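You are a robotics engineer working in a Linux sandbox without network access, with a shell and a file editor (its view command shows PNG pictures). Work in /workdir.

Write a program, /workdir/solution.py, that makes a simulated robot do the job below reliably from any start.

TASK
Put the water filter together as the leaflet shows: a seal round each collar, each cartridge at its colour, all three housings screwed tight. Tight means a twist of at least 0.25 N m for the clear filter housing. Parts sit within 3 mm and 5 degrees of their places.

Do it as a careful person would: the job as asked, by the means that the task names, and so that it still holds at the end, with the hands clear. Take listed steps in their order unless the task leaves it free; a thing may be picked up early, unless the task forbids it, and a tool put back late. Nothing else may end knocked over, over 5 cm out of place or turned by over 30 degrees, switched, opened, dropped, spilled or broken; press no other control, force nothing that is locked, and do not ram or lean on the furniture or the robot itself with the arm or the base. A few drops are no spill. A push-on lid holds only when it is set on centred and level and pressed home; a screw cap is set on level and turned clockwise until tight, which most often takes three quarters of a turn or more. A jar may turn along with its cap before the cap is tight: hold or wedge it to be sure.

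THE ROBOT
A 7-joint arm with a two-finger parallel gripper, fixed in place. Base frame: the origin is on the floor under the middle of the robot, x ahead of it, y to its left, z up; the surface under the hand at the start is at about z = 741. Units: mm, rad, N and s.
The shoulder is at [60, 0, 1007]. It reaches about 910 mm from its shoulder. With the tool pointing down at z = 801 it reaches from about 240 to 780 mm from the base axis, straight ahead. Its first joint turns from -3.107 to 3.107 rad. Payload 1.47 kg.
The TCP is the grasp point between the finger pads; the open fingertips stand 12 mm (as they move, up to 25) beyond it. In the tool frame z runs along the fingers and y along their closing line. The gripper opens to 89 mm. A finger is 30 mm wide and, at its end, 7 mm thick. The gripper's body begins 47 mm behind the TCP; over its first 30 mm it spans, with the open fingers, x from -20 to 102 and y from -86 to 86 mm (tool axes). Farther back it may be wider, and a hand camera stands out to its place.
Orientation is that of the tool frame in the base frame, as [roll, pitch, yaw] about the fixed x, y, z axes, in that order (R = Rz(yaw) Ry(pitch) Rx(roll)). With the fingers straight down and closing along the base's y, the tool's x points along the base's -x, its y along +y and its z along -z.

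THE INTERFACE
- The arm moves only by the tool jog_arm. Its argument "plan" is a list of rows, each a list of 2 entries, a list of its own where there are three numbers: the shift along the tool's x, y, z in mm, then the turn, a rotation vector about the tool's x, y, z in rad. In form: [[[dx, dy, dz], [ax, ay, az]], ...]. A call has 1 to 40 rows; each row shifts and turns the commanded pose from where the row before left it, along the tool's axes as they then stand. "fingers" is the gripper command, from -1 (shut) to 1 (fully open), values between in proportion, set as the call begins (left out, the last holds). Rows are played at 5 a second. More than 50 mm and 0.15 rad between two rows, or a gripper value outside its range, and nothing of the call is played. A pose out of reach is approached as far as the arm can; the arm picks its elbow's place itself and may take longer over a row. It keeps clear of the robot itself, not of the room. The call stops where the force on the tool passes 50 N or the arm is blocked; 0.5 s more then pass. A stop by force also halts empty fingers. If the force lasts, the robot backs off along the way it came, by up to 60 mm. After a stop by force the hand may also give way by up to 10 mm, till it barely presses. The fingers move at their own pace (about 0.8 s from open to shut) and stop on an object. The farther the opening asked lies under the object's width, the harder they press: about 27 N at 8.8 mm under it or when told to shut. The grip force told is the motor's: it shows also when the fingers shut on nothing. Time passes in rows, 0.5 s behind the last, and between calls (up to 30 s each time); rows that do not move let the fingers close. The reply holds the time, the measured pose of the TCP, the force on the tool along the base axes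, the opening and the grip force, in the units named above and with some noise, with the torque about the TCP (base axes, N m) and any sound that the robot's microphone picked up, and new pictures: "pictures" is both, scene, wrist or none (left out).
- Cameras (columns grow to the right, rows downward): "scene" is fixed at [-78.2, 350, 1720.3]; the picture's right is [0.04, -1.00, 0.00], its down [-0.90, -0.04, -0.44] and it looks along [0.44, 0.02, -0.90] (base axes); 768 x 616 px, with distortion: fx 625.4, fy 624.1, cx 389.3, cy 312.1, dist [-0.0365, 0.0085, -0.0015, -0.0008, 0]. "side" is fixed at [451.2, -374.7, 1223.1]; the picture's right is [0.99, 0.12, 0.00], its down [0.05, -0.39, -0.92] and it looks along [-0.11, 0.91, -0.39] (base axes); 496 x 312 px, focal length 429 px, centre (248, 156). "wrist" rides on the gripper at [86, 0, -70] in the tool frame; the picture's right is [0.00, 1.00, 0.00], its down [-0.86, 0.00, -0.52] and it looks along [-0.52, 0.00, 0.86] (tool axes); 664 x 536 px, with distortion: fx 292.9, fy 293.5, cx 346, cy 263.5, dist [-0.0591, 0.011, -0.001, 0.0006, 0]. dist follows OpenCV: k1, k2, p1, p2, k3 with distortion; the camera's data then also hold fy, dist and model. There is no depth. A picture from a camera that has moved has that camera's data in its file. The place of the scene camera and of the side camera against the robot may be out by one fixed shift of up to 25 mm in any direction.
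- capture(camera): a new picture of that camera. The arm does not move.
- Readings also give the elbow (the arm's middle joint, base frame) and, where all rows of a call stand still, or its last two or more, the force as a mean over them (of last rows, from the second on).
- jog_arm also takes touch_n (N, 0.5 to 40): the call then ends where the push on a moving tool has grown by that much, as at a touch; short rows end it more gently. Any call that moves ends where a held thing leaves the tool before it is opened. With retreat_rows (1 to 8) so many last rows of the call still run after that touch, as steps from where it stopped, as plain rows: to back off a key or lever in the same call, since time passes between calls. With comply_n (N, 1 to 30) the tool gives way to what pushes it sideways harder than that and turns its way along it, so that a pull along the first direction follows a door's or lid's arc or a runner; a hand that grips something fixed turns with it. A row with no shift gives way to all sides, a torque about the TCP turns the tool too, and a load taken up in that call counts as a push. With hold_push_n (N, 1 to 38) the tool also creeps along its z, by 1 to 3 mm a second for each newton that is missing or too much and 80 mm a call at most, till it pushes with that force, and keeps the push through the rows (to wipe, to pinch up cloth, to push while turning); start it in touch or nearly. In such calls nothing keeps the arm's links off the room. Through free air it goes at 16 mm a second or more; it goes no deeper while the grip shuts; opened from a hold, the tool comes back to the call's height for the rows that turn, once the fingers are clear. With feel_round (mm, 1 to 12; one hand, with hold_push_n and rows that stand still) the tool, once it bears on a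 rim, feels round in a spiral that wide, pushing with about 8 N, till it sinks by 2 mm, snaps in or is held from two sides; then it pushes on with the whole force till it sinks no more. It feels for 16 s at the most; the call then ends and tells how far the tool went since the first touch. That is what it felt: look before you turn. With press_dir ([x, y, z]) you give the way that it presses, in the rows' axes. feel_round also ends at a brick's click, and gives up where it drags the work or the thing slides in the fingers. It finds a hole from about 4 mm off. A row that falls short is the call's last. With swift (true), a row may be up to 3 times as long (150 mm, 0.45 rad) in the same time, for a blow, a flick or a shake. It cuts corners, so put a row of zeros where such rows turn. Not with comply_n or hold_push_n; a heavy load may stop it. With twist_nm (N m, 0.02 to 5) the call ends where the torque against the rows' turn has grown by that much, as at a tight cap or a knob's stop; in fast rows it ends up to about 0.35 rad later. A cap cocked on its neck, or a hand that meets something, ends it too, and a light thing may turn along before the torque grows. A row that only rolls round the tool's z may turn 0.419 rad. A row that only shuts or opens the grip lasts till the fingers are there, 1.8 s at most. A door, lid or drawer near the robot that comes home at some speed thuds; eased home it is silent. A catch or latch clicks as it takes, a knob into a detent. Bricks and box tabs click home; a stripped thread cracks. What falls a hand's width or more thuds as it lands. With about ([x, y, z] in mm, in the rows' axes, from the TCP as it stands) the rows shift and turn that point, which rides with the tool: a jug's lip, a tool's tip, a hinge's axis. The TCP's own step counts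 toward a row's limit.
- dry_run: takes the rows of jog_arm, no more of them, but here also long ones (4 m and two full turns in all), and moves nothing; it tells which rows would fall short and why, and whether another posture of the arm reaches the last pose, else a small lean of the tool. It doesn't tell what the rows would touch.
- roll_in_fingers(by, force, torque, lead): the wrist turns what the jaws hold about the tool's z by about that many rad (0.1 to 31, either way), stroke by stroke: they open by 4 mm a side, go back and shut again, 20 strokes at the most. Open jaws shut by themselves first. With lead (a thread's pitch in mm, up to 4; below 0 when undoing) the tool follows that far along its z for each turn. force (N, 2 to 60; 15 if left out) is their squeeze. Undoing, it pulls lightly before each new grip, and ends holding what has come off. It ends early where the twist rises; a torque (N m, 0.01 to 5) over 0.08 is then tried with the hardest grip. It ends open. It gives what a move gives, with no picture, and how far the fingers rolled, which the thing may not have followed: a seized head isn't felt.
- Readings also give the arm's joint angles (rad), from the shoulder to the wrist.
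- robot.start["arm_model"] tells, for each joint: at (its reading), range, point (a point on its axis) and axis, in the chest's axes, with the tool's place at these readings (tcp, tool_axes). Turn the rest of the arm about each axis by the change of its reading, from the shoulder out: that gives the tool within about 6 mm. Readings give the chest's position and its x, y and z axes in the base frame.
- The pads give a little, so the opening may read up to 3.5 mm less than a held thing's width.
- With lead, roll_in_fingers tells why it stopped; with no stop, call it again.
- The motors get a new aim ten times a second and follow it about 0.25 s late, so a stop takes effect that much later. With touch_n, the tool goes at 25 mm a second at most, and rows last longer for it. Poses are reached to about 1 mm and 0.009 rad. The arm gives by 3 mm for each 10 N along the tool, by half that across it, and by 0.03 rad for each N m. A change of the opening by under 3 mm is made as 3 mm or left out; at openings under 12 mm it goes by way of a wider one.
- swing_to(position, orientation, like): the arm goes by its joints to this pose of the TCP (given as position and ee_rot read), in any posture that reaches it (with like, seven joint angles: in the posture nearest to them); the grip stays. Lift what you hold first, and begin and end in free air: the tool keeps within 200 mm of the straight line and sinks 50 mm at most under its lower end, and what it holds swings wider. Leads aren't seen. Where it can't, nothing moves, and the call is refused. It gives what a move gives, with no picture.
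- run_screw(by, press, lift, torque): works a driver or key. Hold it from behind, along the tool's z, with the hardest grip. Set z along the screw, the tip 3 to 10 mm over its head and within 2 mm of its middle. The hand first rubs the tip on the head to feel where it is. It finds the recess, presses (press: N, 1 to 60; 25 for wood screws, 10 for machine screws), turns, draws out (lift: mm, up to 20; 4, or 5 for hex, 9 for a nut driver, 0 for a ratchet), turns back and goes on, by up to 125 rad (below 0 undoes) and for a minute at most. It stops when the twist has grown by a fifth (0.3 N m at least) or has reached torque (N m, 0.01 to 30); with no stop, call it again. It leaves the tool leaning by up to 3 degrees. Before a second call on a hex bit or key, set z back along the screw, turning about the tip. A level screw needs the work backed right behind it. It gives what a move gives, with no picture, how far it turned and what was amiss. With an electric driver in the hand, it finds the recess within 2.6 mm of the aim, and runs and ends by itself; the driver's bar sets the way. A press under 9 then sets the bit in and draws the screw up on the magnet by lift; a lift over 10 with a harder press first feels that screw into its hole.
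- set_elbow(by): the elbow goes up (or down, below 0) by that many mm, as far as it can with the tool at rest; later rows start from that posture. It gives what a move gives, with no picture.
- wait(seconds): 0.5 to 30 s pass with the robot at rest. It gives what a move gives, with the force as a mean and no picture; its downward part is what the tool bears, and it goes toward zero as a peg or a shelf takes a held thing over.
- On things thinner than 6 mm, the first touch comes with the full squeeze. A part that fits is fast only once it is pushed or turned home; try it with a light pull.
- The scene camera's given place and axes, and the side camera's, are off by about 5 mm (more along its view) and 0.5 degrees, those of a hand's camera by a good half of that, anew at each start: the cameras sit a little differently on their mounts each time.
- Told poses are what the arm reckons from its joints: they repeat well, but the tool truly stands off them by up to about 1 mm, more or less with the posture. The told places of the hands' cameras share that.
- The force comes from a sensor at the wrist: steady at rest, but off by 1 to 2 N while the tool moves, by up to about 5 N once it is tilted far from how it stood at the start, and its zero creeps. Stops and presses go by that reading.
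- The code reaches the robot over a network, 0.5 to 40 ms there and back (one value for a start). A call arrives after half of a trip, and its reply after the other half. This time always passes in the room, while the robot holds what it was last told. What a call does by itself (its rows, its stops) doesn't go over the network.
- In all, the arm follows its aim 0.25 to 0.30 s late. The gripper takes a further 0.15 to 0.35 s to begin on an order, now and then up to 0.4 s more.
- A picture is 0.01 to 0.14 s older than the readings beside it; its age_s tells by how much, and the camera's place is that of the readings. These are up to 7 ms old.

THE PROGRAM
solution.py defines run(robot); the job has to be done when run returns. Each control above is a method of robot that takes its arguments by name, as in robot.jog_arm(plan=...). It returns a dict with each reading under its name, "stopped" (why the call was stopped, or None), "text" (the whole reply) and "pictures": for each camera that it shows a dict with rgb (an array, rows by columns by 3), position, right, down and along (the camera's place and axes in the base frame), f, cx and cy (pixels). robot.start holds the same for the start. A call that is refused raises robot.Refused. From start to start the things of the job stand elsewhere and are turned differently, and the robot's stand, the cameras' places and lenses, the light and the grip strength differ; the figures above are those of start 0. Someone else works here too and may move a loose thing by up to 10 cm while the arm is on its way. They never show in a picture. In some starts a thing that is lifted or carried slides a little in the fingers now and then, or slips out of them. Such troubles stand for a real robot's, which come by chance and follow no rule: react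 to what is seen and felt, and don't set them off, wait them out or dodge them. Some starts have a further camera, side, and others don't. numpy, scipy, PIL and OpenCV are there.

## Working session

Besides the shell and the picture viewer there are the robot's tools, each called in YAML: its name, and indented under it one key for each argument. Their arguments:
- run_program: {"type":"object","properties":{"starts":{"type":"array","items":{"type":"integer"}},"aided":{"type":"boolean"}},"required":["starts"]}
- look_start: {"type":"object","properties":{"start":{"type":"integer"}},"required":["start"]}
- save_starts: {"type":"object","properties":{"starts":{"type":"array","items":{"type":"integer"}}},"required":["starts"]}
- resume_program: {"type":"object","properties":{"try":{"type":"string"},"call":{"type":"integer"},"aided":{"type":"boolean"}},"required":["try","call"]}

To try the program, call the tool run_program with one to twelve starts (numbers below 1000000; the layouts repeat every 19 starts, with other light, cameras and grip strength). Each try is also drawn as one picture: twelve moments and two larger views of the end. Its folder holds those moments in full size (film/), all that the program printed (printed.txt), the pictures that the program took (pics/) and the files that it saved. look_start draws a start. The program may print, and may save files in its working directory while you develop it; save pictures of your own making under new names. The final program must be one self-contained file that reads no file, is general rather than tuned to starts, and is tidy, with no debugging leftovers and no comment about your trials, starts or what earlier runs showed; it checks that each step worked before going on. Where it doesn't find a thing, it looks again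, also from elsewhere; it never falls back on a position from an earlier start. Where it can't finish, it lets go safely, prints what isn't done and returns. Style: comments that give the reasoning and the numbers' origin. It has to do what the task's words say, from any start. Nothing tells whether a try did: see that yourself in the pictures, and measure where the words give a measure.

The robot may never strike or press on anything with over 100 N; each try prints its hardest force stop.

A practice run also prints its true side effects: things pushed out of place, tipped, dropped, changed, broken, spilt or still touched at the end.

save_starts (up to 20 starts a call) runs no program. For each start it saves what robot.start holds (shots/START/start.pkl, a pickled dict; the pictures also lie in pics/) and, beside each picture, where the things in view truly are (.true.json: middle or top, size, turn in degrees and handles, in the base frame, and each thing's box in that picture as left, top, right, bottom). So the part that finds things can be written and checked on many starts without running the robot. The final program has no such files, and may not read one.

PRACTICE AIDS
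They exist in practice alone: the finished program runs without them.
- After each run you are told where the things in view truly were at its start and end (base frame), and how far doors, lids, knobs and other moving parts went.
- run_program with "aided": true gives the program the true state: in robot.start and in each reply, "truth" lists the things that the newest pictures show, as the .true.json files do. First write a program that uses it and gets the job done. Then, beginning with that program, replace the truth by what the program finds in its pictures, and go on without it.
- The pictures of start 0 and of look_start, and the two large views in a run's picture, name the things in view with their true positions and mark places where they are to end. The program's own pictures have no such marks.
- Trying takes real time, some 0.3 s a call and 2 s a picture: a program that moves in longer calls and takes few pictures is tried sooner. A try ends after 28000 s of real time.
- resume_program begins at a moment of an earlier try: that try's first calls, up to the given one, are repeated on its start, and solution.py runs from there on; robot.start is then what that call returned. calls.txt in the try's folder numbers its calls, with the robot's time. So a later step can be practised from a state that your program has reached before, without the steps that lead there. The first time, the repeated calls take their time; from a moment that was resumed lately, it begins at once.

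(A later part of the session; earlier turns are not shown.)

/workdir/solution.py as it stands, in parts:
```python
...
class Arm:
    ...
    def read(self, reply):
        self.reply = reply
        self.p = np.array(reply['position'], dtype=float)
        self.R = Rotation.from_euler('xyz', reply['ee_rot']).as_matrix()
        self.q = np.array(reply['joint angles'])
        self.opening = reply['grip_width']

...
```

```bash
cd /workdir && cat build.sh && bash build.sh && wc -l solution.py && python3 -c "import ast;ast.parse(open('solution.py').read())" && tail -60 solution.py
```

```text
cd /workdir; cat src/[a-e]_*.py > final.py
if [ "$1" = final ]; then cp final.py solution.py; else cat final.py src/z_log.py > solution.py; fi
if [ "$1" = drop ]; then echo "SEED = ${2:-0}" >> solution.py; cat src/z_drop.py >> solution.py; fi
python3 -c "import solution"; python3 -m pyflakes final.py 2>/dev/null; true
2095 solution.py
Trouble.__init__ = _tinit
_sih = spot_in_hand
def spot_in_hand(view, part, p, R):
    g = _sih(view, part, p, R)
    t = view.truth and min(view.truth, key=lambda t: norm(t['centre'] - part.centre))
    m = f"hand {part.kind} seen {g.centre - part.centre} tilt {np.degrees(g.tilt):.0f} true {t and (t['centre'] - part.centre, t['tilt'])}"
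    print(m) if norm(g.centre - part.centre) > 2.5 or (t and norm(t['centre'] - part.centre) > 4) else TRACE.append(m)
    return g
_ins = Job.inspect
def _inspect(self, collar, kind):
    p = _ins(self, collar, kind)
    TRACE.append(f"inspect {collar} {kind} {p and (p.centre - self.base.seated(collar, kind).centre, round(np.degrees(p.tilt)), round(p.score, 2))}")
    return p
Job.inspect = _inspect
_tg = Job.tighten
TQ = []
def _tighten(self):
    r = _tg(self); TQ.append(self.arm.reply['torque'][2]); return r
Job.tighten = _tighten
def freeze(o):
    if isinstance(o, View): return None
    if isinstance(o, (Part, Base, Leaflet, Table, Clutter, Kinematics, Arm, Job)):
        return {'__c': type(o).__name__, **{k: freeze(v) for k, v in o.__dict__.items() if k not in ('robot', 'reply', 'grid', 'room')}}
    if isinstance(o, dict): return {k: freeze(v) for k, v in o.items()}
    if isinstance(o, list): return [freeze(v) for v in o]
    if isinstance(o, (set, np.ndarray)): return o.copy()
    return o
def thaw(o):
    if isinstance(o, dict):
        d = {k: thaw(v) for k, v in o.items() if k != '__c'}
        if '__c' not in o: return d
        x = object.__new__(globals()[o['__c']]); x.__dict__.update(d)
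        if o['__c'] == 'Job' and x.clutter:
            x.table.__dict__.setdefault('known', getattr(x, 'on_table', [])); x.arm.table = x.table; x.arm.kinematics.low[0], x.arm.kinematics.high[0] = -3.1, 3.1
            x.clutter.grid = plane_grid(x.c0, Clutter.HALF, Clutter.STEP); x.clutter.update([], [])
        return x
    if isinstance(o, list): return [thaw(v) for v in o]
    return o
STATES = []
JOB = []
_ji = Job.__init__
def _jinit(self, robot): _ji(self, robot); JOB.append(self)
Job.__init__ = _jinit
def snap(why):
    if JOB and len(STATES) < 60:
        j = JOB[-1]
        if j.clutter: j.c0 = (j.clutter.grid[0, 0] + j.clutter.grid[-1, -1]) / 2
        STATES.append((why, j.arm.reply['time'], zlib.compress(pickle.dumps(freeze(j))))); TRACE.append(f'STATE {len(STATES) - 1}')
_cp = Job.attempt
def _complete(self, *a): snap(a[:2]); return _cp(self, *a)
Job.attempt = _complete
def work(j, until, n=9):
    while n and until in j.open_steps(): j.attempt(*j.open_steps()[0]); n -= 1
_run = run
def run(robot):
    t = time.process_time()
    try: _run(robot)
    except Exception: print(traceback.format_exc()[-400:])
    pickle.dump(LOG, open('log.pkl', 'wb')); pickle.dump(STATES, open('states.pkl', 'wb')); open('trace.txt', 'w').write('\n'.join(TRACE))
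    print('twists', TQ)
```

```bash
cd /workdir && diff -r src src_bak7; cat chk.py
```

```text
diff -r src/b_arm.py src_bak7/b_arm.py
247,248c247,248
<     def routes(self, goal, rises):
<         """Paths to a pose that go so far over the higher of their ends (-inf: the direct one)."""
---
>     def routes(self, goal):
>         """Paths to a pose: the direct one, then ever higher ones, and last those that climb only part way."""
252c252
<         for rise, radius in product(rises, [np.inf, 620, 520, 420]):
---
>         for rise, radius in product([-np.inf, 0, 50, 100, 150, 220, 300, -70, -140], [np.inf, 620, 520, 420]):
274c274
<     def travel(self, goal, things, then, rises, margin, overhang):
---
>     def travel(self, goal, things, then, margin, overhang):
282c282
<         for path in self.routes(goal, rises):
---
>         for path in self.routes(goal):
308,313c308,310
<         rises = [-np.inf, 0, 50, 100, 150, 220, 300, -70, -140]
<         demands = [(rises, margin, np.inf) for margin in (25, 8)]
<         if self.held:   # it may slip, so it is kept low and over the table where that can be done
<             demands = [(rises[:2], 25, 15), (rises[:2], 15, 15), (rises, 25, 15), (rises, 8, 15), *demands]
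<         # The best few ways are much alike, so a spread of the others is tried as well.
<         for demand, way in product(demands, ways[:6] + ways[6::1 + len(ways) // 12]):
---
>         # The best few are much alike, so a spread of the others is tried as well.
>         for overhang, margin, way in product([15, np.inf] if self.held else [np.inf], [25, 8],
>                                              ways[:6] + ways[6::1 + len(ways) // 12]):
315c312
<             if self.travel(poses[0], [*things, *passed], poses[1:], *demand):
---
>             if self.travel(poses[0], [*things, *passed], poses[1:], margin, overhang):
import sys,re,glob,pickle,numpy as np
for d in sorted(glob.glob(f'runs/{sys.argv[1]}_*')):
    t=open(d+'/trace.txt').read().split('\n')
    F=[(np.linalg.norm(eval(m.group(1))),l[:60]) for l in t if (m:=re.search(r' F(\[.*?\])',l))]
    tr=[l[:70] for l in t if l.startswith('!!')]
    print(d,'maxF %.0f %s'%max(F),len(tr),sorted(set(tr)))
```

run_program:
  starts: [118,119,120,121,122,123,124,125,126,127]

```text
start 118: the program ran to its end; ended at 875 s after 431 calls; force stops 0; side effects: none; picture: runs/052_start118/film.png
truly, at the start (base frame, mm): water filter base middle [392.0, 469.0, 810.0], turned -43.0 degrees; red seal ring middle [206.0, 352.0, 761.0], turned -27.0 degrees; white filter cartridge middle [548.0, 245.0, 802.0], turned -15.0 degrees; red seal ring middle [281.0, 313.0, 761.0], turned -27.0 degrees; black filter cartridge middle [465.0, 197.0, 802.0], turned -38.0 degrees; red seal ring middle [357.0, 273.0, 761.0], turned -27.0 degrees; orange filter cartridge middle [632.0, 310.0, 802.0], turned -164.0 degrees; clear filter housing middle [52.0, 462.0, 776.0], turned -56.0 degrees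; clear filter housing middle [119.0, 541.0, 776.0], turned -39.0 degrees; clear filter housing middle [176.0, 631.0, 776.0], turned 135.0 degrees; seal rest middle [281.0, 313.0, 753.0], turned -27.0 degrees
truly, at the end (base frame, mm): water filter base middle [392.0, 469.0, 810.0], turned -43.0 degrees; red seal ring middle [313.0, 544.0, 787.0], turned -26.0 degrees; white filter cartridge middle [313.0, 543.0, 840.0], turned 35.0 degrees; red seal ring middle [376.0, 485.0, 787.0], turned -27.0 degrees; black filter cartridge middle [375.0, 485.0, 840.0], turned -8.0 degrees; red seal ring middle [438.0, 427.0, 787.0], turned -16.0 degrees; orange filter cartridge middle [438.0, 426.0, 840.0], turned -155.0 degrees; clear filter housing middle [314.0, 543.0, 859.0], turned -153.0 degrees; clear filter housing middle [375.0, 485.0, 859.0], turned 106.0 degrees; clear filter housing middle [437.0, 427.0, 859.0], turned -4.0 degrees; seal rest middle [281.0, 313.0, 753.0], turned -28.0 degrees
[60] The housing is tight at 0.53 N m.
[69] The housing is tight at 0.49 N m.
[78] The housing is tight at 0.53 N m.
[80] The filter is put together and tight.
[80] twists [0.53, 0.49, 0.53]

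start 119: the program ran to its end; ended at 848 s after 410 calls; force stops 0; side effects: none; picture: runs/052_start119/film.png
truly, at the start (base frame, mm): water filter base middle [394.0, 398.0, 799.0], turned -48.0 degrees; red seal ring middle [274.0, 329.0, 750.0], turned -41.0 degrees; white filter cartridge middle [557.0, 213.0, 791.0], turned -51.0 degrees; red seal ring middle [338.0, 273.0, 750.0], turned -41.0 degrees; black filter cartridge middle [457.0, 95.0, 791.0], turned -72.0 degrees; red seal ring middle [402.0, 218.0, 750.0], turned -41.0 degrees; orange filter cartridge middle [664.0, 259.0, 791.0], turned -134.0 degrees; clear filter housing middle [95.0, 483.0, 765.0], turned 123.0 degrees; clear filter housing middle [213.0, 603.0, 765.0], turned -12.0 degrees; clear filter housing middle [231.0, 743.0, 765.0], turned -155.0 degrees; seal rest middle [338.0, 273.0, 742.0], turned -41.0 degrees; clear sweets lid middle [28.0, 676.0, 777.0], turned -40.0 degrees
truly, at the end (base frame, mm): water filter base middle [395.0, 398.0, 799.0], turned -48.0 degrees; red seal ring middle [323.0, 477.0, 776.0], turned -41.0 degrees; white filter cartridge middle [323.0, 478.0, 829.0], turned 9.0 degrees; red seal ring middle [379.0, 414.0, 776.0], turned -19.0 degrees; black filter cartridge middle [380.0, 414.0, 829.0], turned -22.0 degrees; red seal ring middle [436.0, 351.0, 776.0], turned -34.0 degrees; orange filter cartridge middle [437.0, 352.0, 829.0], turned -85.0 degrees; clear filter housing middle [322.0, 478.0, 848.0], turned 82.0 degrees; clear filter housing middle [379.0, 415.0, 848.0], turned 27.0 degrees; clear filter housing middle [437.0, 352.0, 848.0], turned 52.0 degrees; seal rest middle [338.0, 273.0, 742.0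], turned -41.0 degrees
[60] The housing is tight at 0.43 N m.
[69] The housing is tight at 0.58 N m.
[78] The housing is tight at 0.43 N m.
[80] The filter is put together and tight.
[80] twists [0.43, 0.58, 0.43]

start 120: the program ran to its end; ended at 897 s after 439 calls; force stops 0; side effects: none; picture: runs/052_start120/film.png
truly, at the start (base frame, mm): water filter base middle [563.0, 410.0, 801.0], turned 147.0 degrees; red seal ring middle [354.0, 352.0, 752.0], turned -34.0 degrees; white filter cartridge middle [557.0, 151.0, 793.0], turned -42.0 degrees; red seal ring middle [424.0, 304.0, 752.0], turned -34.0 degrees; black filter cartridge middle [648.0, 51.0, 793.0], turned -15.0 degrees; red seal ring middle [494.0, 256.0, 752.0], turned -34.0 degrees; orange filter cartridge middle [747.0, 216.0, 793.0], turned 96.0 degrees; clear filter housing middle [252.0, 409.0, 767.0], turned -122.0 degrees; clear filter housing middle [291.0, 548.0, 767.0], turned -20.0 degrees; clear filter housing middle [387.0, 681.0, 767.0], turned 30.0 degrees; seal rest middle [424.0, 304.0, 744.0], turned -34.0 degrees; water filter leaflet middle [675.0, 580.0, 871.0], turned -41.0 degrees
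truly, at the end (base frame, mm): water filter base middle [562.0, 410.0, 801.0], turned 147.0 degrees; red seal ring middle [510.0, 445.0, 778.0], turned -14.0 degrees; white filter cartridge middle [653.0, 352.0, 831.0], turned -2.0 degrees; red seal ring middle [580.0, 397.0, 778.0], turned -34.0 degrees; black filter cartridge middle [582.0, 397.0, 831.0], turned 25.0 degrees; red seal ring middle [653.0, 351.0, 778.0], turned -44.0 degrees; orange filter cartridge middle [511.0, 444.0, 831.0], turned 116.0 degrees; clear filter housing middle [652.0, 351.0, 850.0], turned -100.0 degrees; clear filter housing middle [581.0, 398.0, 850.0], turned -37.0 degrees; clear filter housing middle [510.0, 444.0, 850.0], turned -7.0 degrees; seal rest middle [424.0, 304.0, 744.0], turned -34.0 degrees
[58] The housing is tight at 0.59 N m.
[67] The housing is tight at 0.59 N m.
[79] The housing is tight at 0.61 N m.
[81] The filter is put together and tight.
[81] twists [0.59, 0.59, 0.61]

start 121: the program ran to its end; ended at 976 s after 483 calls; force stops 0; side effects: none; picture: runs/052_start121/film.png
truly, at the start (base frame, mm): water filter base middle [516.0, -265.0, 798.0], turned -101.0 degrees; red seal ring middle [296.0, -140.0, 749.0], turned -95.0 degrees; white filter cartridge middle [297.0, -442.0, 790.0], turned 53.0 degrees; red seal ring middle [289.0, -225.0, 749.0], turned -95.0 degrees; black filter cartridge middle [343.0, -551.0, 790.0], turned -140.0 degrees; red seal ring middle [281.0, -310.0, 749.0], turned -95.0 degrees; orange filter cartridge middle [549.0, -545.0, 790.0], turned 21.0 degrees; clear filter housing middle [353.0, 91.0, 764.0], turned 40.0 degrees; clear filter housing middle [455.0, 36.0, 764.0],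 turned -163.0 degrees; clear filter housing middle [597.0, -13.0, 764.0], turned 14.0 degrees; water filter leaflet middle [703.0, -287.0, 867.0], turned -99.0 degrees; seal rest middle [289.0, -225.0, 741.0], turned -95.0 degrees
truly, at the end (base frame, mm): water filter base middle [516.0, -265.0, 798.0], turned -100.0 degrees; red seal ring middle [536.0, -159.0, 775.0], turned -79.0 degrees; white filter cartridge middle [534.0, -160.0, 828.0], turned 115.0 degrees; red seal ring middle [520.0, -243.0, 775.0], turned -86.0 degrees; black filter cartridge middle [520.0, -243.0, 828.0], turned -89.0 degrees; red seal ring middle [504.0, -326.0, 775.0], turned -76.0 degrees; orange filter cartridge middle [505.0, -327.0, 828.0], turned 1.0 degrees; clear filter housing middle [535.0, -159.0, 846.0], turned 83.0 degrees; clear filter housing middle [520.0, -243.0, 846.0], turned -173.0 degrees; clear filter housing middle [504.0, -327.0, 846.0], turned -61.0 degrees; seal rest middle [289.0, -225.0, 741.0], turned -95.0 degrees; water filter leaflet middle [703.0, -287.0, 867.0], turned -99.0 degrees
[60] The housing is tight at 0.46 N m.
[65] Collar 2, housing: the housing left the fingers.
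[76] Collar 2, housing: the housing left the fingers.
[82] The housing is tight at 0.49 N m.
[91] The housing is tight at 0.55 N m.
[93] The filter is put together and tight.
[93] twists [0.46, 0.49, 0.55]

start 122: the program ran to its end; ended at 841 s after 420 calls; force stops 0; side effects: none; picture: runs/052_start122/film.png
truly, at the start (base frame, mm): water filter base middle [563.0, 421.0, 796.0], turned -48.0 degrees; red seal ring middle [412.0, 373.0, 747.0], turned -69.0 degrees; white filter cartridge middle [705.0, 162.0, 788.0], turned 147.0 degrees; red seal ring middle [443.0, 294.0, 747.0], turned -69.0 degrees; black filter cartridge middle [697.0, 44.0, 788.0], turned 75.0 degrees; red seal ring middle [474.0, 215.0, 747.0], turned -69.0 degrees; orange filter cartridge middle [651.0, 113.0, 788.0], turned 135.0 degrees; clear filter housing middle [265.0, 397.0, 762.0], turned 22.0 degrees; clear filter housing middle [320.0, 569.0, 762.0], turned 145.0 degrees; clear filter housing middle [550.0, 666.0, 762.0], turned -163.0 degrees; seal rest middle [443.0, 294.0, 739.0], turned -69.0 degrees; water filter leaflet middle [792.0, 439.0, 865.0], turned -50.0 degrees
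truly, at the end (base frame, mm): water filter base middle [563.0, 421.0, 796.0], turned -48.0 degrees; red seal ring middle [491.0, 501.0, 773.0], turned -76.0 degrees; white filter cartridge middle [491.0, 501.0, 826.0], turned -173.0 degrees; red seal ring middle [547.0, 438.0, 773.0], turned -60.0 degrees; black filter cartridge middle [548.0, 438.0, 826.0], turned 116.0 degrees; red seal ring middle [604.0, 373.0, 773.0], turned -44.0 degrees; orange filter cartridge middle [605.0, 374.0, 826.0], turned -178.0 degrees; clear filter housing middle [491.0, 501.0, 844.0], turned -81.0 degrees; clear filter housing middle [548.0, 437.0, 844.0], turned -51.0 degrees; clear filter housing middle [605.0, 374.0, 844.0], turned 98.0 degrees; seal rest middle [443.0, 294.0, 739.0], turned -69.0 degrees
[49] hand orange seen [  0.    0.  -25.3] tilt 0 true None
[58] The housing is tight at 0.48 N m.
[67] The housing is tight at 0.54 N m.
[76] hand housing seen [  0.    0.  -10.1] tilt 3 true None
[76] The housing is tight at 0.57 N m.
[78] The filter is put together and tight.
[78] twists [0.48, 0.54, 0.57]

start 123: the program ran to its end; ended at 1551 s after 908 calls; force stops 0; side effects: wf housing0 on the floor; picture: runs/052_start123/film.png
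truly, at the start (base frame, mm): water filter base middle [530.0, 240.0, 800.0], turned -54.0 degrees; red seal ring middle [280.0, 168.0, 751.0], turned -54.0 degrees; white filter cartridge middle [710.0, 75.0, 792.0], turned 118.0 degrees; red seal ring middle [331.0, 100.0, 751.0], turned -54.0 degrees; black filter cartridge middle [489.0, 30.0, 792.0], turned -142.0 degrees; red seal ring middle [381.0, 31.0, 751.0], turned -54.0 degrees; orange filter cartridge middle [677.0, -27.0, 792.0], turned 152.0 degrees; clear filter housing middle [187.0, 305.0, 766.0], turned -161.0 degrees; clear filter housing middle [299.0, 450.0, 766.0], turned 66.0 degrees; clear filter housing middle [404.0, 573.0, 766.0], turned 139.0 degrees; seal rest middle [331.0, 100.0, 743.0], turned -54.0 degrees
truly, at the end (base frame, mm): water filter base middle [530.0, 240.0, 800.0], turned -54.0 degrees; red seal ring middle [467.0, 327.0, 777.0], turned -32.0 degrees; white filter cartridge middle [466.0, 327.0, 830.0], turned 158.0 degrees; red seal ring middle [518.0, 259.0, 777.0], turned -32.0 degrees; black filter cartridge middle [517.0, 259.0, 830.0], turned -116.0 degrees; red seal ring middle [567.0, 190.0, 777.0], turned -63.0 degrees; orange filter cartridge middle [566.0, 190.0, 830.0], turned -148.0 degrees; clear filter housing middle [-212.0, 1043.0, 26.0], turned 129.0 degrees; clear filter housing middle [466.0, 327.0, 849.0], turned -127.0 degrees; clear filter housing middle [517.0, 258.0, 849.0], turned -23.0 degrees; seal rest middle [331.0, 100.0, 743.0], turned -54.0 degrees; water filter leaflet middle [675.0, 346.0, 870.0], turned -58.0 degrees
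[45] hand black seen [  0.    0.  -18.7] tilt 0 true None
[59] Collar 1, housing: the housing left the fingers.
[70] The housing is tight at 0.52 N m.
[79] The housing is tight at 0.52 N m.
[97] Collar 3, housing: no loose housing is to be seen.
[115] Collar 3, housing: no loose housing is to be seen.
[133] Collar 3, housing: no loose housing is to be seen.
[151] Collar 3, housing: no loose housing is to be seen.
[169] Collar 3, housing: no loose housing is to be seen.
[187] Collar 3, housing: no loose housing is to be seen.
[205] Collar 3, housing: no loose housing is to be seen.
[223] Collar 3, housing: no loose housing is to be seen.
[241] Collar 3, housing: no loose housing is to be seen.
[259] Collar 3, housing: no loose housing is to be seen.
[277] Collar 3, housing: no loose housing is to be seen.
[295] Collar 3, housing: no loose housing is to be seen.
[313] Collar 3, housing: no loose housing is to be seen.
[331] Collar 3, housing: no loose housing is to be seen.
[333] Not done: housing on collar 3.
[333] twists [0.52, 0.52]

start 124: the program ran to its end; ended at 833 s after 411 calls; force stops 0; side effects: none; picture: runs/052_start124/film.png
truly, at the start (base frame, mm): water filter base middle [518.0, 431.0, 799.0], turned 141.0 degrees; red seal ring middle [293.0, 326.0, 750.0], turned -15.0 degrees; white filter cartridge middle [702.0, 274.0, 791.0], turned -139.0 degrees; red seal ring middle [375.0, 305.0, 750.0], turned -15.0 degrees; black filter cartridge middle [537.0, 175.0, 791.0], turned -49.0 degrees; red seal ring middle [457.0, 283.0, 750.0], turned -15.0 degrees; orange filter cartridge middle [606.0, 229.0, 791.0], turned -156.0 degrees; clear filter housing middle [165.0, 486.0, 765.0], turned -126.0 degrees;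 clear filter housing middle [247.0, 426.0, 765.0], turned 62.0 degrees; clear filter housing middle [261.0, 639.0, 765.0], turned -94.0 degrees; seal rest middle [375.0, 305.0, 742.0], turned -15.0 degrees; clear sweets lid middle [43.0, 648.0, 777.0], turned -30.0 degrees
truly, at the end (base frame, mm): water filter base middle [518.0, 431.0, 799.0], turned 141.0 degrees; red seal ring middle [469.0, 470.0, 776.0], turned 155.0 degrees; white filter cartridge middle [602.0, 364.0, 829.0], turned -119.0 degrees; red seal ring middle [534.0, 417.0, 776.0], turned -14.0 degrees; black filter cartridge middle [535.0, 417.0, 829.0], turned -19.0 degrees; red seal ring middle [601.0, 363.0, 776.0], turned -15.0 degrees; orange filter cartridge middle [469.0, 470.0, 829.0], turned -116.0 degrees; clear filter housing middle [535.0, 417.0, 847.0], turned 82.0 degrees; clear filter housing middle [601.0, 364.0, 847.0], turned -54.0 degrees; clear filter housing middle [469.0, 471.0, 847.0], turned 5.0 degrees; seal rest middle [375.0, 305.0, 742.0], turned -15.0 degrees
[58] The housing is tight at 0.53 N m.
[67] The housing is tight at 0.80 N m.
[76] The housing is tight at 0.49 N m.
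[78] The filter is put together and tight.
[78] twists [0.53, 0.8, 0.49]

start 125: the program ran to its end; ended at 824 s after 420 calls; force stops 0; side effects: none; picture: runs/052_start125/film.png
truly, at the start (base frame, mm): water filter base middle [606.0, 293.0, 801.0], turned 139.0 degrees; red seal ring middle [430.0, 292.0, 752.0], turned -58.0 degrees; white filter cartridge middle [710.0, 54.0, 793.0], turned -143.0 degrees; red seal ring middle [475.0, 220.0, 752.0], turned -58.0 degrees; black filter cartridge middle [606.0, -4.0, 793.0], turned 125.0 degrees; red seal ring middle [520.0, 148.0, 752.0], turned -58.0 degrees; orange filter cartridge middle [771.0, 129.0, 793.0], turned 120.0 degrees; clear filter housing middle [318.0, 407.0, 767.0], turned -28.0 degrees; clear filter housing middle [400.0, 501.0, 767.0], turned -35.0 degrees; clear filter housing middle [456.0, 592.0, 767.0], turned -48.0 degrees; seal rest middle [475.0, 220.0, 744.0], turned -58.0 degrees
truly, at the end (base frame, mm): water filter base middle [605.0, 293.0, 801.0], turned 139.0 degrees; red seal ring middle [557.0, 334.0, 778.0], turned -63.0 degrees; white filter cartridge middle [686.0, 223.0, 831.0], turned -123.0 degrees; red seal ring middle [623.0, 278.0, 778.0], turned -62.0 degrees; black filter cartridge middle [623.0, 279.0, 831.0], turned -165.0 degrees; red seal ring middle [687.0, 223.0, 778.0], turned -47.0 degrees; orange filter cartridge middle [559.0, 335.0, 831.0], turned 146.0 degrees; clear filter housing middle [686.0, 222.0, 849.0], turned -62.0 degrees; clear filter housing middle [622.0, 278.0, 849.0], turned -67.0 degrees; clear filter housing middle [558.0, 334.0, 849.0], turned 11.0 degrees; seal rest middle [475.0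, 220.0, 744.0], turned -58.0 degrees
[49] hand orange seen [  0.    0.  -27.3] tilt 0 true None
[58] The housing is tight at 0.47 N m.
[67] The housing is tight at 0.49 N m.
[76] The housing is tight at 0.54 N m.
[78] The filter is put together and tight.
[78] twists [0.47, 0.49, 0.54]

start 126: the program ran to its end; ended at 841 s after 419 calls; force stops 0; side effects: none; picture: runs/052_start126/film.png
truly, at the start (base frame, mm): water filter base middle [675.0, 8.0, 794.0], turned -99.0 degrees; red seal ring middle [516.0, -18.0, 745.0], turned -96.0 degrees; white filter cartridge middle [709.0, -240.0, 786.0], turned -132.0 degrees; red seal ring middle [507.0, -103.0, 745.0], turned -96.0 degrees; black filter cartridge middle [634.0, -294.0, 786.0], turned 34.0 degrees; red seal ring middle [498.0, -187.0, 745.0], turned -96.0 degrees; orange filter cartridge middle [831.0, -261.0, 786.0], turned -35.0 degrees; clear filter housing middle [513.0, 292.0, 760.0], turned 85.0 degrees; clear filter housing middle [625.0, 292.0, 760.0], turned 90.0 degrees; clear filter housing middle [735.0, 330.0, 760.0], turned 107.0 degrees; seal rest middle [507.0, -103.0, 737.0], turned -96.0 degrees
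truly, at the end (base frame, mm): water filter base middle [675.0, 8.0, 794.0], turned -99.0 degrees; red seal ring middle [692.0, 115.0, 771.0], turned -87.0 degrees; white filter cartridge middle [692.0, 114.0, 824.0], turned -102.0 degrees; red seal ring middle [679.0, 30.0, 771.0], turned -85.0 degrees; black filter cartridge middle [678.0, 31.0, 824.0], turned 44.0 degrees; red seal ring middle [666.0, -54.0, 771.0], turned -78.0 degrees; orange filter cartridge middle [665.0, -54.0, 824.0], turned -74.0 degrees; clear filter housing middle [691.0, 114.0, 842.0], turned 49.0 degrees; clear filter housing middle [678.0, 30.0, 842.0], turned 51.0 degrees; clear filter housing middle [665.0, -54.0, 842.0], turned -89.0 degrees; seal rest middle [507.0, -103.0, 737.0], turned -96.0 degrees
[60] The housing is tight at 0.45 N m.
[69] The housing is tight at 0.51 N m.
[78] The housing is tight at 0.55 N m.
[80] The filter is put together and tight.
[80] twists [0.45, 0.51, 0.55]

start 127: the program ran to its end; ended at 945 s after 480 calls; force stops 0; side effects: none; picture: runs/052_start127/film.png
truly, at the start (base frame, mm): water filter base middle [575.0, 322.0, 800.0], turned -44.0 degrees; red seal ring middle [378.0, 334.0, 751.0], turned -51.0 degrees; white filter cartridge middle [583.0, 107.0, 792.0], turned 119.0 degrees; red seal ring middle [431.0, 268.0, 751.0], turned -51.0 degrees; black filter cartridge middle [684.0, 91.0, 792.0], turned 151.0 degrees; red seal ring middle [484.0, 201.0, 751.0], turned -51.0 degrees; orange filter cartridge middle [681.0, 355.0, 792.0], turned -140.0 degrees; clear filter housing middle [228.0, 395.0, 766.0], turned 167.0 degrees; clear filter housing middle [323.0, 500.0, 766.0], turned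 -37.0 degrees; clear filter housing middle [512.0, 690.0, 766.0], turned 19.0 degrees; seal rest middle [431.0, 268.0, 743.0], turned -51.0 degrees
truly, at the end (base frame, mm): water filter base middle [575.0, 322.0, 800.0], turned -44.0 degrees; red seal ring middle [497.0, 397.0, 777.0], turned -54.0 degrees; white filter cartridge middle [498.0, 397.0, 830.0], turned 159.0 degrees; red seal ring middle [559.0, 337.0, 777.0], turned -51.0 degrees; black filter cartridge middle [560.0, 338.0, 830.0], turned -180.0 degrees; red seal ring middle [619.0, 278.0, 777.0], turned -52.0 degrees; orange filter cartridge middle [620.0, 279.0, 830.0], turned 150.0 degrees; clear filter housing middle [498.0, 397.0, 848.0], turned 61.0 degrees; clear filter housing middle [559.0, 338.0, 848.0], turned -14.0 degrees; clear filter housing middle [620.0, 278.0, 848.0], turned -34.0 degrees; seal rest middle [431.0, 268.0, 743.0], turned -51.0 degrees
[58] The housing is tight at 0.84 N m.
[63] Collar 2, housing: the housing left the fingers.
[72] The housing is tight at 0.48 N m.
[87] The housing is tight at 0.56 N m.
[89] The filter is put together and tight.
[89] twists [0.84, 0.48, 0.56]
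```

```bash
cd /workdir && cp -r src src_bak8 && cat tr2.sh; python3 chk.py 052; grep -n "STATE\|!!" runs/052_start123/trace.txt | head -20
```

```text
grep -v "^PIC.*view_of" runs/$1/trace.txt | sed -E 's/ q\[[^]]*\]//; s/<_run<run//; s/play<(_play2<)?//; s/<fit_seal(<attempt)?(<_complete)?//; s/stopped in row //; s/ \{[^}]*\}//; s/ T[-0-9.]+//; s/ e\[[^]]*\]//; s/ +/ /g' | awk "/STATE $2\$/{f=1} /STATE $3\$/{f=0} f" | cut -c1-${4:-110}
runs/052_start118 maxF 7 447.2 screw<fit_housing<attempt<_complete<run n16 {'hold_pus 0 []
runs/052_start119 maxF 7 814.6 screw<fit_housing<attempt<_complete<run n38 {'hold_pus 0 []
runs/052_start120 maxF 6 486.9 screw<fit_housing<attempt<_complete<run n37 {'hold_pus 0 []
runs/052_start121 maxF 6 947.4 screw<fit_housing<attempt<_complete<run n37 {'hold_pus 2 ["!! ('the housing left the fingers',)"]
runs/052_start122 maxF 8 808.0 screw<fit_housing<attempt<_complete<run n30 {'hold_pus 0 []
runs/052_start123 maxF 6 685.4 screw<fit_housing<attempt<_complete<run n30 {'hold_pus 15 ["!! ('no loose housing is to be seen',)", "!! ('the housing left the fingers',)"]
runs/052_start124 maxF 6 630.7 screw<fit_housing<attempt<_complete<run n31 {'hold_pus 0 []
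runs/052_start125 maxF 6 451.1 screw<fit_housing<attempt<_complete<run n36 {'hold_pus 0 []
runs/052_start126 maxF 7 440.2 screw<fit_housing<attempt<_complete<run n16 {'hold_pus 0 []
runs/052_start127 maxF 7 891.5 screw<fit_housing<attempt<_complete<run n37 {'hold_pus 1 ["!! ('the housing left the fingers',)"]
43:STATE 0
72:STATE 1
105:STATE 2
138:STATE 3
167:STATE 4
197:STATE 5
223:STATE 6
253:!! ('the housing left the fingers',)
254:STATE 7
263:STATE 8
347:STATE 9
421:STATE 10
454:!! ('no loose housing is to be seen',)
455:STATE 11
463:STATE 12
496:!! ('no loose housing is to be seen',)
497:STATE 13
505:STATE 14
538:!! ('no loose housing is to be seen',)
539:STATE 15
```

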